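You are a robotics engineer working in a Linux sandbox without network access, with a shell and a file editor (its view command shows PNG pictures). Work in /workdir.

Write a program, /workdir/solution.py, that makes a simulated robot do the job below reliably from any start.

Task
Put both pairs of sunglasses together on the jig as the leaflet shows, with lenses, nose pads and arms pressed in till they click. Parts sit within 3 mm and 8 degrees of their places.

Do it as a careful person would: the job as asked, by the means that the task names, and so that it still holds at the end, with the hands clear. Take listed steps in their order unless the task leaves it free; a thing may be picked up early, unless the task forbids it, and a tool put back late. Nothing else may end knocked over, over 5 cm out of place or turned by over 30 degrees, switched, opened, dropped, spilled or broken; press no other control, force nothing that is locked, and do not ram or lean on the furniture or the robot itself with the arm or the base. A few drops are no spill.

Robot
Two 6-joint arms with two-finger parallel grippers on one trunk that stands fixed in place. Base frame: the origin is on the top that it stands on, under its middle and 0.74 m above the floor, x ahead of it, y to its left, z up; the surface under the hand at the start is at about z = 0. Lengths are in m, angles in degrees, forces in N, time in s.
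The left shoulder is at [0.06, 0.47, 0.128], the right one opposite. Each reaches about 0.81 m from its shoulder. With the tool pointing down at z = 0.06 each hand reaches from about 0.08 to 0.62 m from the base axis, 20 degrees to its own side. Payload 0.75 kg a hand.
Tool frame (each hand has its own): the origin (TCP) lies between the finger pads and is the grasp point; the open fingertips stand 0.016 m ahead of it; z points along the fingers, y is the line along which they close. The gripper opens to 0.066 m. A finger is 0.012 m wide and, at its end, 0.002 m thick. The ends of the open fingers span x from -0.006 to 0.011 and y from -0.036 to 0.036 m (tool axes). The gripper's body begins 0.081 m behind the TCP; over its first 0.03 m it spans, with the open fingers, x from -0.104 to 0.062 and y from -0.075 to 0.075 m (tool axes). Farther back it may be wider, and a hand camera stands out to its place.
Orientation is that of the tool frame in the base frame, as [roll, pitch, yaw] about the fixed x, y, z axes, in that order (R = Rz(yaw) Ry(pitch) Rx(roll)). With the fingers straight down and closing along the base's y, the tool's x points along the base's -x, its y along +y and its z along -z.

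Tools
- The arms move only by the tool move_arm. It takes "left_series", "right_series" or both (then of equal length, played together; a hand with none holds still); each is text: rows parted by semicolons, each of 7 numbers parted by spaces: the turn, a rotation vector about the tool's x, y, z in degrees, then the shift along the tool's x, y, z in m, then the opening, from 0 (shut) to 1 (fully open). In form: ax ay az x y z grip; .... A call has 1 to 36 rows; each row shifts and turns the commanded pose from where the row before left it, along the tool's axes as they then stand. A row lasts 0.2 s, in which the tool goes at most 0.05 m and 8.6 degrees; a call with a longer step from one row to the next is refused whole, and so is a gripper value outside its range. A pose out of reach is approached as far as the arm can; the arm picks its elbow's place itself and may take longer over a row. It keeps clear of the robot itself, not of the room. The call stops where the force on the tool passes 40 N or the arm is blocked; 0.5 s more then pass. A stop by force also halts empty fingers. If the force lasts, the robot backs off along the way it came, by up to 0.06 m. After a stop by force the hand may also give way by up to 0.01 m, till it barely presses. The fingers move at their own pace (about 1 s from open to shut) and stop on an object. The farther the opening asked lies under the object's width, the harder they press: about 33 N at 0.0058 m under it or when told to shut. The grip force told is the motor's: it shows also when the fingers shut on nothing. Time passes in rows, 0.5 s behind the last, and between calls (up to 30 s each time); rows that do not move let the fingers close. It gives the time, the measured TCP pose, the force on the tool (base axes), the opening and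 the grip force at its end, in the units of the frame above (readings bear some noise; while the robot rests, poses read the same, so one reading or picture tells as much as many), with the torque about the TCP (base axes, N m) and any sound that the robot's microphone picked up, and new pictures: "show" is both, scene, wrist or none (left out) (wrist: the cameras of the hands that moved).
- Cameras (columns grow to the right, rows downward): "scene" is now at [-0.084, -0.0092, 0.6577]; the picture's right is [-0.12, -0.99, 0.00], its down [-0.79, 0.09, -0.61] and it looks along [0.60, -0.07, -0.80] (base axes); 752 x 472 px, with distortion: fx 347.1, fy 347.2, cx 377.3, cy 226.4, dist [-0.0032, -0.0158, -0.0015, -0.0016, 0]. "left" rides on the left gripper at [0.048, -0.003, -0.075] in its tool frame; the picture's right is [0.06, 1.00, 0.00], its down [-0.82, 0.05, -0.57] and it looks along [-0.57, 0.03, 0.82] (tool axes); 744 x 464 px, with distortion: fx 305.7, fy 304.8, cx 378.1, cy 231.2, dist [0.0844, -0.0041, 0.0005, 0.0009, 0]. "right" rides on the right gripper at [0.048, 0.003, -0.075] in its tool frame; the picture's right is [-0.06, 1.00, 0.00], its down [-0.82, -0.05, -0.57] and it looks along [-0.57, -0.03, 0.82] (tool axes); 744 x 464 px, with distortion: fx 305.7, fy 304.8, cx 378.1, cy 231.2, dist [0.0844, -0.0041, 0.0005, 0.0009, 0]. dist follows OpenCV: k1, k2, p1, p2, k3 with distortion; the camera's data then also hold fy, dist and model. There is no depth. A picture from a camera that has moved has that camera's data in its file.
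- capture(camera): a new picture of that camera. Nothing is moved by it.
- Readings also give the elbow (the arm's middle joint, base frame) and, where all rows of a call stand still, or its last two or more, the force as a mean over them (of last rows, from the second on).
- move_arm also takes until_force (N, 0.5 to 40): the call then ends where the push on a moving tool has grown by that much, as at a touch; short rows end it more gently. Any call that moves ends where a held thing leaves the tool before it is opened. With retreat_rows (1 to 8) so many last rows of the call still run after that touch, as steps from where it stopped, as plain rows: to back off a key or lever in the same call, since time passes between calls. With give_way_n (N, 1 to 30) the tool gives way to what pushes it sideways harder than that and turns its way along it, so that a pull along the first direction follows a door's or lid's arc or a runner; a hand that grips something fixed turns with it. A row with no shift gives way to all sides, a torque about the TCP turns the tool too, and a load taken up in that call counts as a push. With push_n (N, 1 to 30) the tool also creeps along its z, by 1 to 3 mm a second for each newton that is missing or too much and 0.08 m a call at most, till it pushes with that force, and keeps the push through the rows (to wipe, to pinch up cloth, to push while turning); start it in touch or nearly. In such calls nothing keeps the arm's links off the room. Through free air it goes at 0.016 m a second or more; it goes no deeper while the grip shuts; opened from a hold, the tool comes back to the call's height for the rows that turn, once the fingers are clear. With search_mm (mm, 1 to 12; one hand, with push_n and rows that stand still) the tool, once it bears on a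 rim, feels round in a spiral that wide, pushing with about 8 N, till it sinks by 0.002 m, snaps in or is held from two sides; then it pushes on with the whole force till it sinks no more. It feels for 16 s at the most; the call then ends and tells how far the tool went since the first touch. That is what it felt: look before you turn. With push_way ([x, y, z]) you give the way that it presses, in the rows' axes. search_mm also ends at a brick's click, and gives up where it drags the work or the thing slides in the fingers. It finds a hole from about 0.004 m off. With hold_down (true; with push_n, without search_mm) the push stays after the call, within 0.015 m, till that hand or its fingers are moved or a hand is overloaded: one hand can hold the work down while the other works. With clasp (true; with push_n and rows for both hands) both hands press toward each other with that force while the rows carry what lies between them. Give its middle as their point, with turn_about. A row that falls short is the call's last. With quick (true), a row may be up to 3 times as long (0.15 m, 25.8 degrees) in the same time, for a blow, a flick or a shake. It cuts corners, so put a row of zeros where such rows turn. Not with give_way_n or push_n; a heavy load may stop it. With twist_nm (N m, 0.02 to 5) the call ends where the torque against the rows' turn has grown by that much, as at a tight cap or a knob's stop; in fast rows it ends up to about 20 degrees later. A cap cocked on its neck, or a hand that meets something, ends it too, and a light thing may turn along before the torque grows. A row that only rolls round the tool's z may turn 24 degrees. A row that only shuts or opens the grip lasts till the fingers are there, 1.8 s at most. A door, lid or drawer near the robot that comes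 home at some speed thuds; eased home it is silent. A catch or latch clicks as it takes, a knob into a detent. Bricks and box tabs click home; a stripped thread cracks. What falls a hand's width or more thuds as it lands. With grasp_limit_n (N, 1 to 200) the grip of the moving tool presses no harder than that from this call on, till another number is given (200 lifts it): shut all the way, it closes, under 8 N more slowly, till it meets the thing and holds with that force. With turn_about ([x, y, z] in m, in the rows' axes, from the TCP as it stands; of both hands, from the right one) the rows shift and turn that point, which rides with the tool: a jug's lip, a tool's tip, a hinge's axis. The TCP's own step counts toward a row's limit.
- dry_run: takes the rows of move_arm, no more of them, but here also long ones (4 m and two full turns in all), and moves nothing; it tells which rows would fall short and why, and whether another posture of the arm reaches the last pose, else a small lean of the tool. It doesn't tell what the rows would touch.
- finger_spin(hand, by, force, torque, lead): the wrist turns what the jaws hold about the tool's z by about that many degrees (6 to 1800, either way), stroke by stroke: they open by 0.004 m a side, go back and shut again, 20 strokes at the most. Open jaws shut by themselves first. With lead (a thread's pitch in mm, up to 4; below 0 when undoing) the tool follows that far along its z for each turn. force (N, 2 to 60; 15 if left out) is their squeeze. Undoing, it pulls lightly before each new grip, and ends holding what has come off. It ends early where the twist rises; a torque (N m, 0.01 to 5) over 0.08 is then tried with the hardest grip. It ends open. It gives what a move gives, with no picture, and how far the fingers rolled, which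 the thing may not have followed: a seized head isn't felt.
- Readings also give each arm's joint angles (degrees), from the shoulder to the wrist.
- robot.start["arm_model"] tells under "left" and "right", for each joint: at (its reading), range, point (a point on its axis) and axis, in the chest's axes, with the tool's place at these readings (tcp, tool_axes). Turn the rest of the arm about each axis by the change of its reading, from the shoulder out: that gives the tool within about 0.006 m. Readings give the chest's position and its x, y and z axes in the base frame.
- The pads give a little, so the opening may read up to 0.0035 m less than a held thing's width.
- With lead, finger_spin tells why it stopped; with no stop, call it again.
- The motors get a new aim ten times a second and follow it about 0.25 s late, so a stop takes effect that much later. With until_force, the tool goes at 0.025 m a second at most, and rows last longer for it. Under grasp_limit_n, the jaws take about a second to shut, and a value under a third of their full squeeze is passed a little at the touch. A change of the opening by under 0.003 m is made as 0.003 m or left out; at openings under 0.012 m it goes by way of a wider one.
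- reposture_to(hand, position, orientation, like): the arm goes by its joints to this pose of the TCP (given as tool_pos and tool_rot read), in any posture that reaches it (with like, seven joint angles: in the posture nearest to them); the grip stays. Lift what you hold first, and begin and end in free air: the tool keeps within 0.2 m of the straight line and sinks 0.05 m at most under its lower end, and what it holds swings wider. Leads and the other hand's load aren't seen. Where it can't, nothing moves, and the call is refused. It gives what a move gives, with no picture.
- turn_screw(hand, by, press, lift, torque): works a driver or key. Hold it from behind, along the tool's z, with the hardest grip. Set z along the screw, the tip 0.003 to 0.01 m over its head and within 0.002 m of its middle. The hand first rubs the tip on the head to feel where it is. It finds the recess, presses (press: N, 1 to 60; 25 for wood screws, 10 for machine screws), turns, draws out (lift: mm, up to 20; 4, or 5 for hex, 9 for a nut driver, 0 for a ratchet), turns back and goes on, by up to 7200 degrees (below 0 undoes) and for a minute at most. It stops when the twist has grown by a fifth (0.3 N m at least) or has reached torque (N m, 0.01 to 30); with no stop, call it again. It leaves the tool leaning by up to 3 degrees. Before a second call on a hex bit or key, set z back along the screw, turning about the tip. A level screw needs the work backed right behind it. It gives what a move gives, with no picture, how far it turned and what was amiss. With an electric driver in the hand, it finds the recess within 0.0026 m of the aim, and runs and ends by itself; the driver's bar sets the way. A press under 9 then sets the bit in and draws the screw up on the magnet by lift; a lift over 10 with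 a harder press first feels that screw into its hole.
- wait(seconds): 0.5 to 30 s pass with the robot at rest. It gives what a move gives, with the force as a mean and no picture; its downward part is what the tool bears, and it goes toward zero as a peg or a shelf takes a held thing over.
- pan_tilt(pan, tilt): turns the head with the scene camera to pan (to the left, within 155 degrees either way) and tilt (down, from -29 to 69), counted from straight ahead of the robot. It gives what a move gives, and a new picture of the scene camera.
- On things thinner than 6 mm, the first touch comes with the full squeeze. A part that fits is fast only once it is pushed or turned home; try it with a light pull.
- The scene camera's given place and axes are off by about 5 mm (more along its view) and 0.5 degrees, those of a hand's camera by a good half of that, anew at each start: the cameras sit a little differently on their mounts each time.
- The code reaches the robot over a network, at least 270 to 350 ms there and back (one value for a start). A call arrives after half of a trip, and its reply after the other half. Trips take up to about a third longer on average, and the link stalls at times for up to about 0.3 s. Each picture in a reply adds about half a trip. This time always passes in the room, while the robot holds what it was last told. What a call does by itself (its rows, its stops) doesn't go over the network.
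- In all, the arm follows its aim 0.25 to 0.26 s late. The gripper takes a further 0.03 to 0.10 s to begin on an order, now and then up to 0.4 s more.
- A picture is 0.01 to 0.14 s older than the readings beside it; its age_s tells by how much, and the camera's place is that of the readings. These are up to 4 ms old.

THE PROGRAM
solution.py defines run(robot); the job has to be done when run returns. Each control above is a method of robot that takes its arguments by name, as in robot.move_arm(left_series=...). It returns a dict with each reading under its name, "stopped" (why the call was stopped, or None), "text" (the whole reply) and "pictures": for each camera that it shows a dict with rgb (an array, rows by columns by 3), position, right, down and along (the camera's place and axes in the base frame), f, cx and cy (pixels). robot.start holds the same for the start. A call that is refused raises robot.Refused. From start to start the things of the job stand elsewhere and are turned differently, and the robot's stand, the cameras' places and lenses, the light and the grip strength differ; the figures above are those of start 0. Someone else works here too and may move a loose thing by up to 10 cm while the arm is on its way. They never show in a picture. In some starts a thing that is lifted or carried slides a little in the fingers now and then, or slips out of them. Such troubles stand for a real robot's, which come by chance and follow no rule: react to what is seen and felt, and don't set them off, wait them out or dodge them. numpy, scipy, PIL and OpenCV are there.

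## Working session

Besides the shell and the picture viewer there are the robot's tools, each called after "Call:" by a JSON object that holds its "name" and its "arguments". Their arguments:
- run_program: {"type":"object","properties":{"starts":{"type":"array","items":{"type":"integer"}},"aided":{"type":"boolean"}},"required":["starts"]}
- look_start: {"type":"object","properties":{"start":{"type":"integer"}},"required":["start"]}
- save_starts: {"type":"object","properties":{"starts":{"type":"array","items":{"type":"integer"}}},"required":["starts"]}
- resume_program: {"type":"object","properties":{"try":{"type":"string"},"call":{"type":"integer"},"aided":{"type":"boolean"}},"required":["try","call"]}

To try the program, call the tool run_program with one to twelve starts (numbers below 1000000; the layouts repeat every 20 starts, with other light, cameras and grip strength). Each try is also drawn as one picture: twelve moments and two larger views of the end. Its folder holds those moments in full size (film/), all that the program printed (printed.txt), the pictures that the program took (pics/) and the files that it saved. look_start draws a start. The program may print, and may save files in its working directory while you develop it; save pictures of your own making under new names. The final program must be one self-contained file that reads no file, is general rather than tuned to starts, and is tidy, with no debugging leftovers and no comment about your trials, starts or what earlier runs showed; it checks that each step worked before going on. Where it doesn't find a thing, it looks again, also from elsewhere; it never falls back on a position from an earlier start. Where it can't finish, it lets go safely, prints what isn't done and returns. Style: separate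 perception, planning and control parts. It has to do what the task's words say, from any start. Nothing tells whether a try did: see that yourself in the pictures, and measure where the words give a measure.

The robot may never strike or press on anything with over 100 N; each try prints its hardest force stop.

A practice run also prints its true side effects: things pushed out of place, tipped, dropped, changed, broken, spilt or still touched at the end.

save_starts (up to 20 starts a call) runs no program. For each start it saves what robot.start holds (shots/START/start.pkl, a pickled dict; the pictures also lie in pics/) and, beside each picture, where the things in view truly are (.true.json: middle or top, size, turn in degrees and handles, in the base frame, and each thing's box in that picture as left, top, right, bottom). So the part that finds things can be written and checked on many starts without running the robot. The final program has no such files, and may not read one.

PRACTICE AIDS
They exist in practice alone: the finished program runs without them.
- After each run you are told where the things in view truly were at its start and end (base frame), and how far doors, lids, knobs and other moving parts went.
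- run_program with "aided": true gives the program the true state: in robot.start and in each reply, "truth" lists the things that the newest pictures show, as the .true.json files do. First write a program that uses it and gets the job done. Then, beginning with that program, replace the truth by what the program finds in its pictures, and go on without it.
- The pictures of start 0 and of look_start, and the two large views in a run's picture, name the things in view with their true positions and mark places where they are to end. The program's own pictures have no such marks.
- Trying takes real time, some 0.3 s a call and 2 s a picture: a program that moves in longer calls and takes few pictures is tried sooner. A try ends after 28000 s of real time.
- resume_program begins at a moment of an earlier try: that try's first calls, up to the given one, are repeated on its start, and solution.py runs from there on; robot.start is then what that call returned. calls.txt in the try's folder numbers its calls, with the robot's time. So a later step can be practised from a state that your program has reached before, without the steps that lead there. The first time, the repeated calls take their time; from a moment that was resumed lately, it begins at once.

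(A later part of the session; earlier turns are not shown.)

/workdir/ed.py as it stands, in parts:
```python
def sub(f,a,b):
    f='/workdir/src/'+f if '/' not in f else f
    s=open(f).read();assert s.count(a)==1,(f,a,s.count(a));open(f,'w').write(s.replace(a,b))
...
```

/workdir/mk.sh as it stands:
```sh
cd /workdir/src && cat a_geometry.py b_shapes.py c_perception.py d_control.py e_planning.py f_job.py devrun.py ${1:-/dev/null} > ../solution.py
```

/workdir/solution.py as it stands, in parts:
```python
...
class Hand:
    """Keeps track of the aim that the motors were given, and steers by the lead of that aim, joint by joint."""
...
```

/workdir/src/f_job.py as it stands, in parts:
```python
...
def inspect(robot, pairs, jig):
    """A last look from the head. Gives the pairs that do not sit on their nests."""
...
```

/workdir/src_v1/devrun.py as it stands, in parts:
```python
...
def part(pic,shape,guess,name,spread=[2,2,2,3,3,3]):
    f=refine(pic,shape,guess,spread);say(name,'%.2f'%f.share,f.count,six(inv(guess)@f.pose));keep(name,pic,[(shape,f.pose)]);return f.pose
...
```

```bash
cd /workdir && cat src/f_job.py
```

```text
# ======================================================================================================
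# The job
# ======================================================================================================

GOOD = 0.6            # the share of a shape's edges that must be found for it to count as seen
PUSHES = (4, 8, 12, 16, 20, 24, 28, 32)
STEPS = 24            # how many steps, failed ones included, one part may take


class Moved(Trouble):
    """The board or the jig is not where it was last seen."""


class Hopeless(Exception):
    """Nothing is left to try."""


def get_ready(hand):
    """Parks the hand clear of the work, and measures where its camera sits."""
    hand.grip = FULL_OPENING
    hand.move(hand.parking, pace=40)
    tries = []
    for pitch in (0, 25, -25):
        hand.move(hand.parking @ turn(y=-pitch))
        tries.append(camera_mount(hand.picture(), hand.pose, hand.opening))
        if tries[-1][1] > 0.8:
            break
    hand.mount = max(tries, key=lambda found: found[1])[0]
    say('mount', hand.side, six(hand.mount), [t[1] for t in tries])  #dev


def scene_pictures(robot, x, y):
    """Pictures from the head: as it stands, and then turned to look at a place in several ways."""
    yield Picture(robot.capture(camera="scene")["pictures"]["scene"])
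    pan = float(np.degrees(np.arctan2(y, x)))
    for pan, down in ((pan / 2, 55), (pan, 45), (pan, 65)):
        yield Picture(robot.pan_tilt(pan=pan, tilt=down)["pictures"]["scene"])


def find_on_table(robot, shape, x, y, reach, name):
    """Where the jig or a board stands, within reach of a place, and the picture that shows it."""
    for picture in scene_pictures(robot, x, y):
        guesses = scan(picture, shape, (x, y, 0), (reach, reach), np.arange(-60, 61, 4))
        fit = best_of([refine(picture, shape, guess, [8, 8, 2, 0.3, 0.3, 4], (4, 3, 2, 2)) for guess in guesses])
        say(' ', name, '%.2f' % fit.share, six(fit.pose))  #dev
        if fit.share > GOOD - 0.05:
            return fit.pose, picture
    raise Hopeless(f"the {name} is nowhere to be seen")


def likeness(pair, board, picture):
    """How many of the parts on a board have this pair's colours."""
    return sum(picture.shows(part.colour, apply(board, part.kind.shape.tops() + part.on_board)) for part in pair.parts)


class Fitter:
    """One hand putting one pair together. Board and jig are kept as this hand's camera last saw them."""

    def __init__(self, hand, pair, pairs, board, jig):
        self.hand, self.pair, self.pairs = hand, pair, pairs
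        self.board, self.jig = board, jig
        self.bearings = False               # whether this hand has seen both since the scene camera did
        self.front = shift(*pair.nest)      # the front's pose on the jig
        self.part = None                    # the part in work
        self.gripped = self.held = None     # its pose in the tool frame, as gripped and as last seen
        self.planned = None                 # and as it was when its way to the jig was planned
        self.felt = None                    # the height of its place, once a touch has shown it
        self.barred = []                    # the plans that have proved out of reach
        self.misled = []                    # the places where it was looked for in vain
        self.laid = pose()                  # the turn that a round part is laid with
        self.clicks = 0                     # the clicks heard before this part

    # -- looking ---------------------------------------------------------------------------------------

    def picture(self):
        """A picture from the hand, in which a held part is measured anew and then left out."""
        picture = self.hand.picture()
        if self.part and self.part.state == "held":
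            self.measure_held(picture)
            for body in self.part.kind.shape.hulls():
                picture.blind(apply(inv(self.hand.mount) @ self.held, body))
        return picture

    def holds(self):
        return abs(self.hand.opening + 1 - self.part.kind.width) < 2.5

    def measure_held(self, picture):
        kind, tool = self.part.kind, self.hand.pose
        if not self.holds():
            raise Trouble(f"the {kind.name} is not between the fingers")
        fit, slid = in_fingers(picture, kind.shape, tool, self.gripped, kind.play)
        if kind in (FRONT, LENS) and fit.share > GOOD and np.linalg.norm(self.held_off()) < 14:
            return                          # this near, the edges of its seat would mislead a finer measure
        if slid.share > GOOD and slid.share > fit.share + 0.08 and slid.count > fit.count + 4:
            say('   SLID', fit.share, fit.count, slid.share, slid.count, six(inv(self.gripped) @ inv(tool) @ slid.pose))  #dev
            fit, self.gripped = slid, inv(tool) @ slid.pose
        note('held', picture, kind.shape, fit, tool @ self.gripped, self.hand)  #dev
        if fit.share > GOOD:
            self.held = inv(tool) @ fit.pose

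    def find(self, picture, shapes, guess, doubt, name):
        """The pose of the board or the jig, within doubt mm of the guess: with its load, or else bare."""
        fit = Fit(guess)
        for shape in shapes:
            if fit.share < GOOD - 0.05:
                fit = best_of([fit, locate(picture, shape, guess, max(doubt, 4), (doubt / 10) ** 2)])
                if fit.share < GOOD + 0.1 and doubt < 30:
                    fit = best_of([fit, locate(picture, shape, guess, min(3 * doubt, 30))])
                note(name, picture, shape, fit, guess, self.hand)  #dev
        if fit.share < GOOD - 0.1 or fit.count < 40:
            raise Moved(f"the {name} is not where it was")
        return fit.pose

    def see_board(self, picture, doubt):
        self.board = self.find(picture, (self.pair.board(), board_shape()), self.board, doubt, "board")

    def see_jig(self, picture, doubt):
        self.jig = self.find(picture, (loaded_jig(self.pairs), jig_shape()), self.jig, doubt, "jig")

    def see_surroundings(self, picture, doubt):
        """Sees the board and the jig anew, if they are near a loose part."""
        for see, thing, size in ((self.see_board, self.board, (150, 150)), (self.see_jig, self.jig, (115, 235))):
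            if (np.abs(apply(inv(thing), self.part.lies[:3, 3])[:2]) < size).all():
                with contextlib.suppress(Moved):
                    see(picture, doubt)

    def is_the_part(self, picture, fit):
        """Whether a fit shows the part in work, and not its twin or something of its shape."""
        part = self.part
        twins = [self.whereabouts(other) for other in self.pair.parts if other.kind is part.kind and other is not part]
        return (fit.share > GOOD and all(np.linalg.norm(gap(twin, fit.pose)[:2]) > 20 for twin in twins)
                and (part.kind is ARM or picture.shows(part.colour, apply(fit.pose, part.kind.shape.tops()))))

    def see_source(self, doubt):
        """Looks at the part that is to be picked up, and gives its pose."""
        picture, part = self.picture(), self.part
        if part.state == "on board":
            self.see_board(picture, doubt)
            shape = Shape().add(part.kind.shape).behind(board_shape(), -part.on_board)
            spread = [2, 2, 0.2, 0.2, 0.2, 2] if part.kind in (FRONT, LENS) else [0.3, 0.3, 0.1, 0.3, 0.25, 1]
            guess = self.whereabouts(part) @ turn(y=RACK_LEAN * (part.kind is ARM))
            fit = refine(picture, shape, guess, spread)
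            note('part', picture, shape, fit, guess, self.hand)  #dev
            if fit.share > GOOD:
                return fit.pose
            part.state, part.lies, doubt = "loose", guess, 15
        elif doubt >= 15:
            self.see_surroundings(picture, doubt)
        fit = locate(picture, part.kind.shape, part.lies, max(doubt, 4))
        note('loose', picture, part.kind.shape, fit, part.lies, self.hand)  #dev
        if not self.is_the_part(picture, fit):
            part.state = "lost"
            self.misled.append(part.lies)
            raise Trouble(f"the {part.kind.name} is not where it was")
        part.lies = fit.pose
        return fit.pose

    def spot(self, picture, x, y, reach):
        """Searches a picture for the lost part, within reach of a place, and tells whether it shows."""
        part, shape = self.part, self.part.kind.shape
        yaws = [0] if part.kind is LENS else np.arange(-180, 180, 6)
        guesses = [guess for level in (-5, 10, 25)
                   for guess in scan(picture, shape, (x, y, self.board[2, 3] + level), (reach, reach), yaws)
                   if picture.shows(part.colour, apply(guess, shape.tops()))]
        fits = [fit for fit in (locate(picture, shape, guess, 12) for guess in guesses) if self.is_the_part(picture, fit)]
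        fresh = [fit for fit in fits if all(distance(fit.pose, place) > 20 for place in self.misled)]
        note('spot', picture, shape, best_of(fresh or fits or [Fit(part.lies)]), part.lies, self.hand)  #dev
        if fits:
            part.state, part.lies = "loose", best_of(fresh or fits).pose
        return bool(fits)

    def whereabouts(self, part):
        """Where a part of this pair is taken to be."""
        if part.state == "on board":
            return self.board @ shift(*part.on_board)
        return self.jig @ self.front @ shift(*part.on_front) if part.state in ("laid", "mounted") else part.lies

    def place(self):
        """The pose that the part is to have."""
        return self.jig @ self.front @ shift(*self.part.on_front)

    def see_target(self, doubt):
        """Looks at the jig and at the front on it."""
        picture = self.picture()
        self.see_jig(picture, doubt)
        if self.part.state == "held" and self.swung():
            raise Trouble(f"the {self.part.kind.name} has swung in the fingers")
        if self.part.kind is not FRONT:
            guess = self.jig @ shift(*self.front[:2, 3], NEST_Z) @ turn(z=heading(self.front))
            fit = refine(picture, self.pair.glasses(), guess, [0.4, 0.4, 0.15, 0.1, 0.1, 0.3], (3, 2, 2))
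            note('front', picture, self.pair.glasses(), fit, self.jig @ shift(*self.pair.nest), self.hand)  #dev
            if fit.share > GOOD:
                self.front = inv(self.jig) @ fit.pose
        if self.part.kind is ARM and doubt <= 3:
            fit = refine(picture, socket_shape(), self.place(), [0.3, 0.3, 0.15, 0.02, 0.02, 0.05], (3, 2, 2))
            note('socket', picture, socket_shape(), fit, self.place(), self.hand)  #dev
            if fit.share > GOOD:
                self.front = inv(self.jig) @ fit.pose @ shift(*-self.part.on_front)
            if self.felt is not None and self.part.state == "held":      # a touch tells the distance better
                sight = self.place()[:3, 3] + TENON * UP - picture.pose[:3, 3]
                say('   felt', '%.2f' % (self.felt - self.place()[2, 3]))  #dev
                self.jig = shift(*sight * np.clip(self.felt - self.place()[2, 3], -3, 3) / sight[2]) @ self.jig
        return picture

    def see_laid(self):
        """Looks at the part that was let go of, and gives its pose relative to its place."""
        picture, kind = self.see_target(5), self.part.kind
        fit = locate(picture, kind.shape, self.place() @ shift(z=1), 3)
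        if fit.share < GOOD + 0.1:
            fit = best_of([fit, locate(picture, kind.shape, self.place() @ shift(z=3), 10)])
        note('placed', picture, kind.shape, fit, self.place(), self.hand)  #dev
        if fit.share < GOOD:
            self.part.state, self.part.lies = "lost", self.place()
            raise Trouble(f"the {kind.name} is not at its place")
        return inv(self.place()) @ fit.pose

    def view(self, place, height):
        """Takes the hand to where it looks down on a place, and gives its picture."""
        self.travel(*[place @ tips_at(x, 0, height + z) for z in (0, 40, 80) for x in (-45, -10, -90)])
        return self.picture()

    def get_bearings(self):
        """A first look at the jig and at the board, from well above."""
        self.see_jig(self.view(self.jig @ shift(y=self.pair.nest[1]), 130), 30)
        if self.pair.those("on board"):
            self.see_board(self.view(self.board, 190), 30)
        self.bearings = True

    def look_round(self):
        """Finds the jig and the board anew with the scene camera."""
        robot, self.bearings = self.hand.robot, False
        self.travel(self.hand.parking)
        self.jig, _ = find_on_table(robot, loaded_jig(self.pairs), *self.jig[:2, 3], 140, "jig")
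        with contextlib.suppress(Hopeless):                 # parts that lie askew can hide too much of it
            self.board, _ = find_on_table(robot, self.pair.board(), *self.board[:2, 3], 140, "board")

    # -- moving ----------------------------------------------------------------------------------------

    def obstacles(self, but=None):
        return standing_arms(self.pair, self.board, self.pairs, self.jig, but)

    def boxes(self):
        """Boxes that cover the hand, and what it holds or else the gap between its fingers."""
        if not (self.part and self.part.state == "held"):
            return np.vstack([hand_boxes(self.hand.grip), hand_boxes(0)])
        points = apply(self.held, np.vstack(self.part.kind.shape.hulls()))
        return np.vstack([hand_boxes(self.part.kind.width), np.c_[points.min(0), points.max(0)].ravel()])

    def travel(self, *goals):
        """Goes to the first of these poses that there is a way to, and gives its number."""
        hand = self.hand
        for number, goal in enumerate(goals):
            for corners in itertools.islice(plan_ways(hand.pose, goal, self.boxes(), hand.linkage, self.obstacles()), 40):
                short = hand.falls_short(corners)
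                if not short:
                    hand.move(*corners)
                    if hand.astray():
                        say('astray')  #dev
                        hand.renew_aim()
                    return number
                if short == [len(corners) - 1] and goal is not goals[-1]:
                    break
        raise OutOfReach("there is no way to a pose")

    def stand_off(self, goal, least):
        """Goes to where the hand can first look at a goal, and gives how far back along the fingers that is."""
        ways = standoffs(goal, least, self.boxes(), self.obstacles())
        return ways[self.travel(*[backed(goal, way) for way in ways])]

    def approach(self, goal, look, ways):
        """Comes in along the fingers to a goal, with a look from each of these distances; a look gives the goal anew."""
        first = self.stand_off(goal, ways[0])
        goal = look(15)
        for way in ways if first > ways[0] + 30 else ways[1:]:
            self.hand.slide(backed(goal, way), pace=25)
            goal = look(6)
        return goal

    def over(self, height, x=0.0):
        """The tool's pose that has the held part so high over its place."""
< truncated lines 281-382 >
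... if self.clicked():
            self.part.state = "mounted"
        self.hand.relax()
        self.hand.slide(backed(self.hand.pose, 30))

    def drag(self, spot, way):
        """Slides a flat part along this way, with the fingertips resting on it."""
        hand = self.hand
        corner = self.touch(spot)
        goal = apply(hand.pose, corner) + way
        for _ in range(6):
            miss = (goal - apply(hand.pose, corner)) * [1, 1, 0]
            if np.linalg.norm(miss) < 0.5:
                break
            need = np.linalg.solve(hand.jacobian(corner)[:3, :3], miss)
            hand.lead(need + np.sign(need) * STICTION * [1, 0, 1] + [0, STICTION[1] + 0.2, 0])
        hand.relax()
        hand.slide(backed(hand.pose, 30))

    # -- the steps -------------------------------------------------------------------------------------

    def hunt(self):
        """Looks for a lost part: from the hand round where it was last known, and then from the head."""
        part, last = self.part, self.part.lies[:2, 3]
        self.hand.grip = FULL_OPENING
        for x, y in last + [(0, 0), (0, 130), (0, -130), (-120, 0), (120, 0)]:
            with contextlib.suppress(OutOfReach):
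                if self.spot(self.view(shift(x, y, self.board[2, 3]), 190), x, y, 150):
                    break
        else:
            self.travel(self.hand.parking)
            if not any(self.spot(picture, *last, 350) for picture in scene_pictures(self.hand.robot, *last)):
                raise Hopeless(f"the {part.kind.name} is nowhere to be seen")
        self.stand_off(shift(*part.lies[:3, 3]) @ tips_at(-15, 0, 0), VIEW + 20)
        self.see_source(20)

    def choose_grasp(self, where):
        """The best plan for the part that the robot can reach, with a margin to its own body if there is one."""
        hand, part = self.hand, self.part
        round_source = round_target = self.obstacles(part)
        if part.state == "loose":
            things = np.vstack([apply(self.board, self.pair.board().surface()), apply(self.jig, loaded_jig(self.pairs).surface())])
            near = things[np.linalg.norm(things - where[:3, 3], axis=1) < 110]
            round_source = np.vstack([round_target, near[apply(inv(where), near)[:, 2] > 2]])
        plans = [(worth, plan) for worth, plan in plan_grasps(part, where, self.place(), hand.linkage, round_source, round_target)
                 if not any(np.allclose(plan, barred) for barred in self.barred)]
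        for (grasp, taken, laid), margin in by_merit(plans):
            if hand.reaches(where @ taken @ grasp, VIEW, margin) and hand.reaches(self.place() @ laid @ grasp, VIEW, margin):
                say('   margin', margin, six(taken @ grasp))  #dev
                return grasp, taken, laid
        raise Hopeless(f"the {part.kind.name} cannot be reached")

    def choose_turn(self, target):
        """Plans how to lay the part down at a target, as it now lies in the fingers, and tells whether that can be done."""
        hand, grasp, self.planned = self.hand, inv(self.held), self.held
        for self.laid, margin in by_merit(plan_turns(self.part, grasp, target, hand.linkage, self.obstacles())):
            if hand.reaches(target @ self.laid @ grasp, VIEW, margin):
                say('   turn', margin, heading(self.laid))  #dev
                return True
        return False

    def swung(self):
        """Whether the part has turned in the fingers so far that the plan for laying it no longer holds."""
        return tilt(inv(self.planned) @ self.held) > 9

    def take(self):
        """Shuts the fingers on the part where it is."""
        hand, part, kind = self.hand, self.part, self.part.kind
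        where = self.whereabouts(part)
        plan = self.choose_grasp(where)
        grasp, self.laid = plan[1] @ plan[0], plan[2]
        hand.grip = kind.opening
        try:
            goal = self.approach(where @ grasp, lambda doubt: self.see_source(doubt) @ grasp, (VIEW, 26))
            hand.nudge(backed(goal, 18), TIPS)
            if hand.settle(backed(goal, 18), TIPS, 1.5, (-3, 4), rounds=6) > 3:
                raise Trouble(f"the hand does not come to rest over the {kind.name}")
            hand.nudge(backed(goal, 1.5), TIPS, pace=5)
            hand.settle(goal, TIPS, 1.2, (-0.3, 1.8), rounds=4)
            where = self.see_source(3)
            if hand.settle(where @ grasp, TIPS, 0.6, (-0.5, 0.7)) > 2:
                raise Trouble(f"the hand does not come to rest at the {kind.name}")
        except OutOfReach:
            self.barred.append(plan)
            raise
        hand.relax(hold=3)
        self.gripped = self.held = self.planned = pinched(inv(hand.pose) @ where @ plan[1], kind)
        self.felt = None
        p0 = hand.pose  #dev
        hand.set_grip(0)
        say('   grip', hand.opening, six(inv(where @ grasp) @ p0), six(inv(p0) @ hand.pose))  #dev
        if not self.holds():
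            raise Trouble(f"the fingers missed the {kind.name}")
        part.state, part.lies = "held", hand.pose @ self.held

    def pick(self):
        hand, racked = self.hand, self.part.kind is ARM and self.part.state == "on board"
        self.take()
        if racked:
            return self.draw_out()
        hand.slide(shift(z=14) @ hand.pose, pace=5)
        self.picture()
        self.gripped = self.held
        hand.slide(backed(hand.pose, 45), pace=15)

    def draw_out(self):
        """Draws the held arm out of its rack. Leaning to the board's middle, it is least apt to jam and lift the board."""
        hand, start, slot = self.hand, self.hand.pose, self.hand.pose @ self.held @ shift(z=17)
        for lean in (1.5, 4, 6, 0):
            leant = slot @ turn(0.7 * lean * np.sign(self.part.on_board[1]), -lean) @ inv(slot) @ start
            hand.slide(leant, pace=3)
            hand.slide(shift(*RACK_LIFT * (leant @ self.held)[:3, 2]) @ leant, pace=3)
            picture = self.picture()
            rack = locate(picture, board_shape(), shift(z=-10) @ hand.pose @ inv(start) @ self.board, 14)
            note('rack', picture, board_shape(), rack, self.board, hand)  #dev
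            if rack.share < GOOD + 0.15 or rack.count < 60 or (inv(rack.pose) @ hand.pose @ self.held)[2, 3] > RACK_TOP:
                self.gripped = self.held
                return
            say('JAM')  #dev
            hand.slide(shift(z=3) @ start, pace=3)
        self.part.state = "on board"
        raise Trouble("the arm is stuck in its rack")

    def lay(self):
        """Takes the held part to its place, presses it in if it can be pressed so, and lets go."""
        hand, kind = self.hand, self.part.kind
        self.clicks = hand.clicks
        if self.swung() and not self.choose_turn(self.place()):
            self.put_back()
        elif kind is FRONT:
            self.bring(2.5)
            self.hover(2.5, 0.4)
            hand.sink(self.held[:3, 3], self.place()[2, 3])
            self.let_go(40)
        elif kind is LENS:
            tips = [tip + [0, side * LENS_RADIUS, 0] for tip in (TIP_FAR, TIP_NEAR) for side in (-1, 1)]
            clear = RIM_HEIGHT - LEDGE + 0.5 - np.clip(apply(inv(self.held), tips)[:, 2].min(), -4, 0)
            self.bring(clear)
            self.hover(clear, 0.45)
            self.let_go(25)
        elif kind is PAD:
            self.bring(6)
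            self.lower(4.8, 2.8, 0.4)
            self.press(self.held[:3, 3], PUSHES[:6])
            self.let_go(25)
        else:
            self.bring(TENON + 1.2)
            self.lower(TENON, 4, 0.35)
            self.press_arm()

    def press_arm(self):
        """Presses the held arm into its socket, leaning it this way and that till it clicks."""
        hand = self.hand
        self.press(self.held[:3, 3])
        for lean in (0, 3, -3):
            if not self.clicked():
                hand.relax()
                self.see_target(3)
                hand.slide(self.place() @ shift(*self.held_off()) @ turn(y=lean) @ inv(self.held), pace=2)
                self.press(self.held[:3, 3])
        self.let_go(50)

    def finish(self):
        """Checks the part that was laid, and presses it home."""
        part, off = self.part, self.see_laid()
        aside, height = np.linalg.norm(off[:2, 3]), off[2, 3]
        if part.kind is FRONT and aside < 1.6 and apply(off, FRONT_ENDS)[:, 2].max() < 1.4:
            self.front, part.state = shift(*self.pair.nest) @ shift(*off[:2, 3]) @ turn(z=heading(off)), "mounted"
        elif part.kind is LENS and aside < 1.9 and tilt(off) < 3:
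            self.press_with_fingertips(apply(self.place(), (LENS_HEIGHT + 1.5) * UP))
        elif part.kind is LENS and aside < 15 and tilt(off) < 10:
            self.drag(apply(self.place() @ off, LENS_HEIGHT * UP), -self.place()[:3, :2] @ off[:2, 3])
        elif part.kind is PAD and aside < 1.5 and height < 4 and tilt(off) < 8:
            self.press_with_fingertips(apply(self.place(), (PAD_HEIGHT + height) * UP))
        else:
            part.state, part.lies = "loose", self.place() @ off
            if part.kind is ARM and aside < 2.5 and height < 4:
                self.take()
                self.press_arm()

    def recover(self):
        """Gets the hand into free air after a mishap, with the part if it still has it."""
        hand, part = self.hand, self.part
        with contextlib.suppress(Trouble):
            hand.relax()
        if part.state == "held" and not self.holds():
            part.state, part.lies = "lost", hand.pose @ self.held
        ways = [shift(z=40) @ hand.pose, tips_at(*apply(hand.pose, TIPS) + 40 * UP, facing(hand.pose))]
        if part.state != "held":
            hand.set_grip(min(max(hand.opening + 7, part.kind.release), FULL_OPENING))
            ways.insert(0, backed(hand.pose, 50))
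        with contextlib.suppress(Trouble):
            hand.slide(next((way for way in ways if not hand.falls_short([way])), ways[0]), pace=10)
        hand.renew_aim()

    def put_back(self):
        """Sets the held part down at its place on the board."""
        hand, part = self.hand, self.part
        clear = RACK_TOP - part.on_board[2] + 3 if part.kind is ARM else 4

        def above():
            return self.board @ shift(*part.on_board + clear * UP)

        def look(doubt):
            self.see_board(self.picture(), doubt)
            return above() @ self.laid @ inv(self.held)

        if not self.choose_turn(above()):
            raise Hopeless(f"the {part.kind.name} cannot be laid down")
        goal = self.approach(above() @ self.laid @ inv(self.held), look, (VIEW, 20))
        hand.slide(backed(goal, 5))
        hand.settle(goal, self.held[:3, 3], 0.6, (-1, 2))
        hand.sink(self.held[:3, 3], above()[2, 3] - clear)
        part.state = "on board"
        hand.relax()
        hand.set_grip(part.kind.release)
        hand.slide(backed(hand.pose, 50))

    def fit(self, part):
        """Takes a part, step by step, from wherever it is to its place."""
        self.part, self.barred, self.misled = part, [], []
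        say('==', self.pair.name, part.kind.name, part.on_front, self.hand.reply['time_s'])  #dev
        steps = {"on board": self.pick, "loose": self.pick, "lost": self.hunt, "held": self.lay, "laid": self.finish}
        trouble = None
        troubles = 0  #dev
        for _ in range(STEPS):
            if troubles > 4: break  #dev
            try:
                if trouble:
                    self.recover()
                if isinstance(trouble, Moved):
                    self.look_round()
                trouble = None
                if part.state == "mounted":
                    return
                if not self.bearings:
                    self.get_bearings()
                steps[part.state]()
                say('   ->', part.state, self.hand.reply['time_s'])  #dev
            except Trouble as mishap:
                say(f"{self.pair.name} {part.kind.name}: {mishap}")  #dev
                troubles += 1  #dev
                trouble = mishap
        raise Hopeless(f"the {part.kind.name} could not be fitted")

    def give_up(self):
        """Frees the hand of a part that it cannot fit."""
        for _ in range(3):
            with contextlib.suppress(Trouble, Hopeless):
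                self.recover()
                if self.part.state == "held":
                    self.put_back()
                return

    def park(self):
        for _ in range(3):
            with contextlib.suppress(Trouble):
                return self.travel(self.hand.parking)
            with contextlib.suppress(Trouble):
                self.recover()

    def build(self):
        """Fits the parts in their order. One that cannot be fitted is left out, but without the front there is no pair."""
        for part in self.pair.parts:
            try:
                self.fit(part)
            except Hopeless as reason:
                print(f"The {self.pair.name} pair: {reason}.")
                self.give_up()
                if part.kind is FRONT or part.state == "held":
                    break
        self.park()


def inspect(robot, pairs, jig):
    """A last look from the head. Gives the pairs that do not sit on their nests."""
    jig, picture = find_on_table(robot, loaded_jig(pairs), *jig[:2, 3], 60, "jig")
    astray = []
    for pair in pairs:
        if pair.those("mounted"):
            nest = jig @ shift(*pair.nest)
            fit = best_of([refine(picture, pair.glasses(), start, [8, 8, 0.1, 0.1, 0.1, 4], (4, 3, 2, 2))
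                           for start in scan(picture, pair.glasses(), nest[:3, 3], (40, 40), heading(nest) + np.arange(-12, 13, 4))])
            say('inspect', pair.name, '%.2f' % fit.share, fit.count, six(inv(nest) @ fit.pose))  #dev
            if fit.share < GOOD - 0.1 or distance(fit.pose, nest) > 3:
                astray.append(pair)
    return astray


def run(robot):
    pairs = [Pair("tortoiseshell", "green", "orange", 1), Pair("coral", "blue", "white", -1)]
    hands = [Hand(robot, "left"), Hand(robot, "right")]
    try:
        for hand in hands:
            get_ready(hand)
        jig, _ = find_on_table(robot, jig_shape(), 300, 0, 240, "jig")
        boards = [find_on_table(robot, pairs[0].board(), 300, y, 270, "board") for y in (330, -330)]
        sides = max(((0, 1), (1, 0)), key=lambda sides: sum(likeness(pair, *boards[side]) for pair, side in zip(pairs, sides)))
        say('  likeness', [[likeness(pair, *board) for board in boards] for pair in pairs])  #dev
        for pair, side in zip(pairs, sides):
            Fitter(hands[side], pair, pairs, boards[side][0], jig).build()
        for pair in inspect(robot, pairs, jig):
            print(f"The {pair.name} pair does not sit on its nest.")
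    except (Trouble, Hopeless) as reason:
        print(f"Stopped: {reason}.")
    left = [f"{pair.name} {part.kind.name}" for pair in pairs for part in pair.parts if part.state != "mounted"]
    print("Not done: " + ", ".join(left) if left else "Both pairs are put together.")
```

```bash
cd /workdir && sed -n 278,386p src/f_job.py; cat src/devrun.py
```

```text
    def over(self, height, x=0.0):
        """The tool's pose that has the held part so high over its place."""
        return self.place() @ shift(x, 0, height) @ self.laid @ inv(self.held)

    def held_off(self):
        """The held part's offset from its place."""
        return apply(inv(self.place()) @ self.hand.pose, self.held[:3, 3])

    def sunk_in(self, height):
        """Whether the held part is less than so high over its place."""
        off = self.held_off()
        if np.linalg.norm(off[:2]) > 4:
            raise Trouble(f"the {self.part.kind.name} has strayed from its place")
        return off[2] < height

    def bring(self, clear):
        """Carries the held part nearly to its place, with looks on the way in."""
        def look(doubt):
            self.see_target(doubt)
            return self.over(clear)

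        if self.part.kind is ARM:
            self.travel(*[self.over(clear + 22, x) for x in (-62, -50, -38)])
            look(15)
            self.hand.slide(self.over(clear + 16, -22), pace=20)
            look(6)
            self.hand.slide(self.over(clear + 10))
            look(4)
        else:
            self.approach(self.over(clear), look, (VIEW - 15, 18))
        self.hand.slide(self.over(clear + 4))
        self.hand.settle(self.over(clear), self.held[:3, 3], 1.0, (0.5, 3), rounds=5)

    def hover(self, clear, across, x=0.0):
        """Steers the held part till a picture shows it just over its place."""
        for tolerance in across + np.array([0.1, 0.15, 0.25, 0.4, 0.6]):
            self.see_target(3)
            aside, height = self.hand.miss(self.over(clear, x), self.held[:3, 3])
            say('   miss', aside, '%.2f' % height)  #dev
            if np.linalg.norm(aside) < tolerance and -0.5 < height < 2.2:
                return
            aside = self.hand.settle(self.over(clear, x), self.held[:3, 3], across, (0, 1.8), rounds=10)
        if aside > 1.2:
            raise Trouble(f"the {self.part.kind.name} does not come to rest over its place")

    def lower(self, rim, sunk, across):
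        """Lets the held part down till it has sunk past the rim of its socket, or the top of its peg."""
        hand = self.hand
        for x in (0, 0, 0, 0.8, -0.8, 1.5, -1.5):
            self.hover(rim + 1.2, across, x)
            hand.sink(self.held[:3, 3], self.place()[2, 3] + sunk - 0.7)
            touched = apply(hand.pose, self.held[:3, 3])[2]
            say('   off', self.held_off())  #dev
            if self.sunk_in(sunk):
                return
            self.press(self.held[:3, 3], (3, 5), rim + 4)           # over the chamfer
            self.see_target(3)
            say('   off seen', self.held_off())  #dev
            if self.clicked() or self.sunk_in(sunk):
                return
            self.felt = touched - rim
            hand.relax()
            hand.settle(self.over(rim + 2), self.held[:3, 3], 1.5, (-0.5, 2.5), rounds=5)
        raise Trouble(f"the {self.part.kind.name} does not find its place")

    def let_go(self, back):
        """Opens the fingers and draws them back: at least so far, and till no arm is left between them."""
        hand, part = self.hand, self.part
        hand.relax()
        part.state = "mounted" if self.clicked() else "laid"
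        hand.set_grip(part.kind.release)
        hook = apply(self.place(), ARM.shape.points)
        while part.kind is ARM and room(backed(hand.pose, back), hand_boxes(0), hook) < 12:
            back += 10
        hand.slide(backed(hand.pose, back))

    def clicked(self):
        return self.hand.clicks > self.clicks

    def press(self, point, forces=PUSHES, give=7.0):
        """Pushes down harder and harder till it clicks, unless the hand goes farther than the part can give."""
        start = apply(self.hand.pose, point)
        for force in forces:
            if not self.clicked():
                if np.linalg.norm(apply(self.hand.pose, point) - start) > give:
                    raise Trouble(f"the {self.part.kind.name} gives way")
                self.hand.bear(point, -force * UP)
                say('   push', force, apply(inv(self.place()) @ self.hand.pose, point), self.hand.force)  #dev

    def touch(self, spot):
        """Shuts the fingers and sets their lowest corner down on a spot. Gives that corner."""
        hand = self.hand
        hand.set_grip(0)
        drop = hand.pose[2, :3] @ (TIP_NEAR - TIP_FAR)
        corner = TIPS + (TIP_FAR - TIP_NEAR) * [1, 0, 1] * np.clip(drop / 2, -0.5, 0.5)
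        goal = pose(hand.pose[:3, :3], spot + UP) @ shift(*-corner)
        hand.slide(shift(z=5) @ goal)
        hand.settle(goal, corner, 1.2, (0.3, 4), rounds=8)
        hand.sink(corner, spot[2] - 1.5)
        return corner

    def press_with_fingertips(self, spot):
        self.press(self.touch(spot))
        if self.clicked():
            self.part.state = "mounted"
        self.hand.relax()
        self.hand.slide(backed(self.hand.pose, 30))



import pickle
np.set_printoptions(precision=2,suppress=True,linewidth=170)
def say(*a):
    with open('dev.txt','a') as f: print(*a,file=f)
def extra(h):
    keys=('stops so far','stopped in','time_s','left_','right_','chest','head','left j','right j')
    return [l for l in h.reply['text'].split('\n') if not l.startswith(keys)]
LOG=[]
def note(name,pic,shape,fit,guess,hand):
    n=getattr(pic,'n',None)
    if n is None: n=pic.n=note.n=getattr(note,'n',0)+1
    say('  %3d %-6s %.2f %3d'%(n,name,fit.share,fit.count),six(inv(guess)@fit.pose))
    LOG.append(dict(n=n,name=name,shape=dict(shape.__dict__),pose=fit.pose,guess=guess,cam=pic.pose,blinds=list(pic.blinds),side=hand.side,tool=hand.pose,opening=hand.opening,time=hand.reply['time_s'],key=int(pic.rgb[::7,::7].astype(int).sum()),truth=hand.reply.get('truth')))
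    with open('log.pkl','ab') as f: pickle.dump(LOG[-1],f)
def trace(h):
    if hasattr(h,'aim'):
        with open('trace.pkl','ab') as f: pickle.dump(dict(t=h.reply['time_s'],side=h.side,aim=h.aim,pose=h.pose,joints=h.joints,force=h.force,moment=h.reply[h.side+'_moment'],rest=h.rest.copy(),lead=h.lead_now(),strain=h.strain(),opening=h.opening),f)
def truth(r,name):
    return [(t.get('name'),np.round(1000*np.array(t.get('middle',t.get('centre',t.get('top',[0,0,0])))),1)) for t in r.get('truth',[]) if name in t.get('name','')]
def restore(robot,run,n,index,held=False,rest=None):
    import glob
    L=[]
    with open(glob.glob(f'/workdir/runs/{run}*')[0]+'/log.pkl','rb') as f:
        while 1:
            try: L.append(pickle.load(f))
            except EOFError: break
    L=[e for e in L if e['n']<=n];side=L[-1]['side']
    last=lambda name:[e for e in L if e['name']==name and e['side']==side][-1]
    h=Hand(robot,side);h.mount=inv(L[-1]['tool'])@L[-1]['cam']
    pairs=[Pair("tortoiseshell","green","orange",1),Pair("coral","blue","white",-1)];parts=pairs[0].parts+pairs[1].parts
    for p in parts[:index]: p.state='mounted'
    F=Fitter(h,pairs[index//6],pairs,last('board')['pose'],last('jig')['pose']);F.part=parts[index]
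    if index%6: F.front=inv(F.jig)@last('front')['pose']
    if held: e=last('held');F.held=F.gripped=inv(e['tool'])@e['pose'];F.part.state='held';h.grip=0
    if rest is not None: h.rest[1:3]=rest
    F.bearings=True;h.renew_aim()
    return F
VERBOSE=0
```

```bash
cd /workdir && sh mk.sh && (time python mock.py 8 | tail -5)
```

```text
Stopped: the jig is nowhere to be seen.
Both pairs are put together.
calls 412 time 792
real	0m27.434s
user	0m26.983s
sys	0m0.157s
```

```bash
cd /workdir && cat > /tmp/e1.py <<'EOF'
from ed import *
sub('src/f_job.py','''    hands = [Hand(robot, "left"), Hand(robot, "right")]
    try:''','''    hands, faults = [Hand(robot, "left"), Hand(robot, "right")], []
    try:''')
sub('src/f_job.py','''        for pair in inspect(robot, pairs, jig):
            print(f"The {pair.name} pair does not sit on its nest.")
    except (Trouble, Hopeless) as reason:
        print(f"Stopped: {reason}.")
    left = [f"{pair.name} {part.kind.name}" for pair in pairs for part in pair.parts if part.state != "mounted"]
    print("Not done: " + ", ".join(left) if left else "Both pairs are put together.")''','''        faults += [f"the {pair.name} pair does not sit on its nest" for pair in inspect(robot, pairs, jig)]
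    except (Trouble, Hopeless) as reason:
        faults.append(str(reason))
    faults += [f"a {pair.name} {part.kind.name} is not fitted" for pair in pairs for part in pair.parts if part.state != "mounted"]
    print("Not done: " + "; ".join(faults) + "." if faults else "Both pairs are put together.")''')
EOF
cat ed.py; PYTHONPATH=/workdir python /tmp/e1.py; sh mk.sh; tail -50 solution.py | head -12
```

```text
def sub(f,a,b):
    f='/workdir/src/'+f if '/' not in f else f
    s=open(f).read();assert s.count(a)==1,(f,a,s.count(a));open(f,'w').write(s.replace(a,b))
def between(f,a,b,new):
    f='/workdir/src/'+f
    s=open(f).read();i=s.index(a);j=s.index(b,i+1) if b else len(s);open(f,'w').write(s[:i]+new+s[j:])
        boards = [find_on_table(robot, pairs[0].board(), 300, y, 270, "board") for y in (330, -330)]
        sides = max(((0, 1), (1, 0)), key=lambda sides: sum(likeness(pair, *boards[side]) for pair, side in zip(pairs, sides)))
        say('  likeness', [[likeness(pair, *board) for board in boards] for pair in pairs])  #dev
        for pair, side in zip(pairs, sides):
            Fitter(hands[side], pair, pairs, boards[side][0], jig).build()
        faults += [f"the {pair.name} pair does not sit on its nest" for pair in inspect(robot, pairs, jig)]
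    except (Trouble, Hopeless) as reason:
        faults.append(str(reason))
    faults += [f"a {pair.name} {part.kind.name} is not fitted" for pair in pairs for part in pair.parts if part.state != "mounted"]
    print("Not done: " + "; ".join(faults) + "." if faults else "Both pairs are put together.")
```

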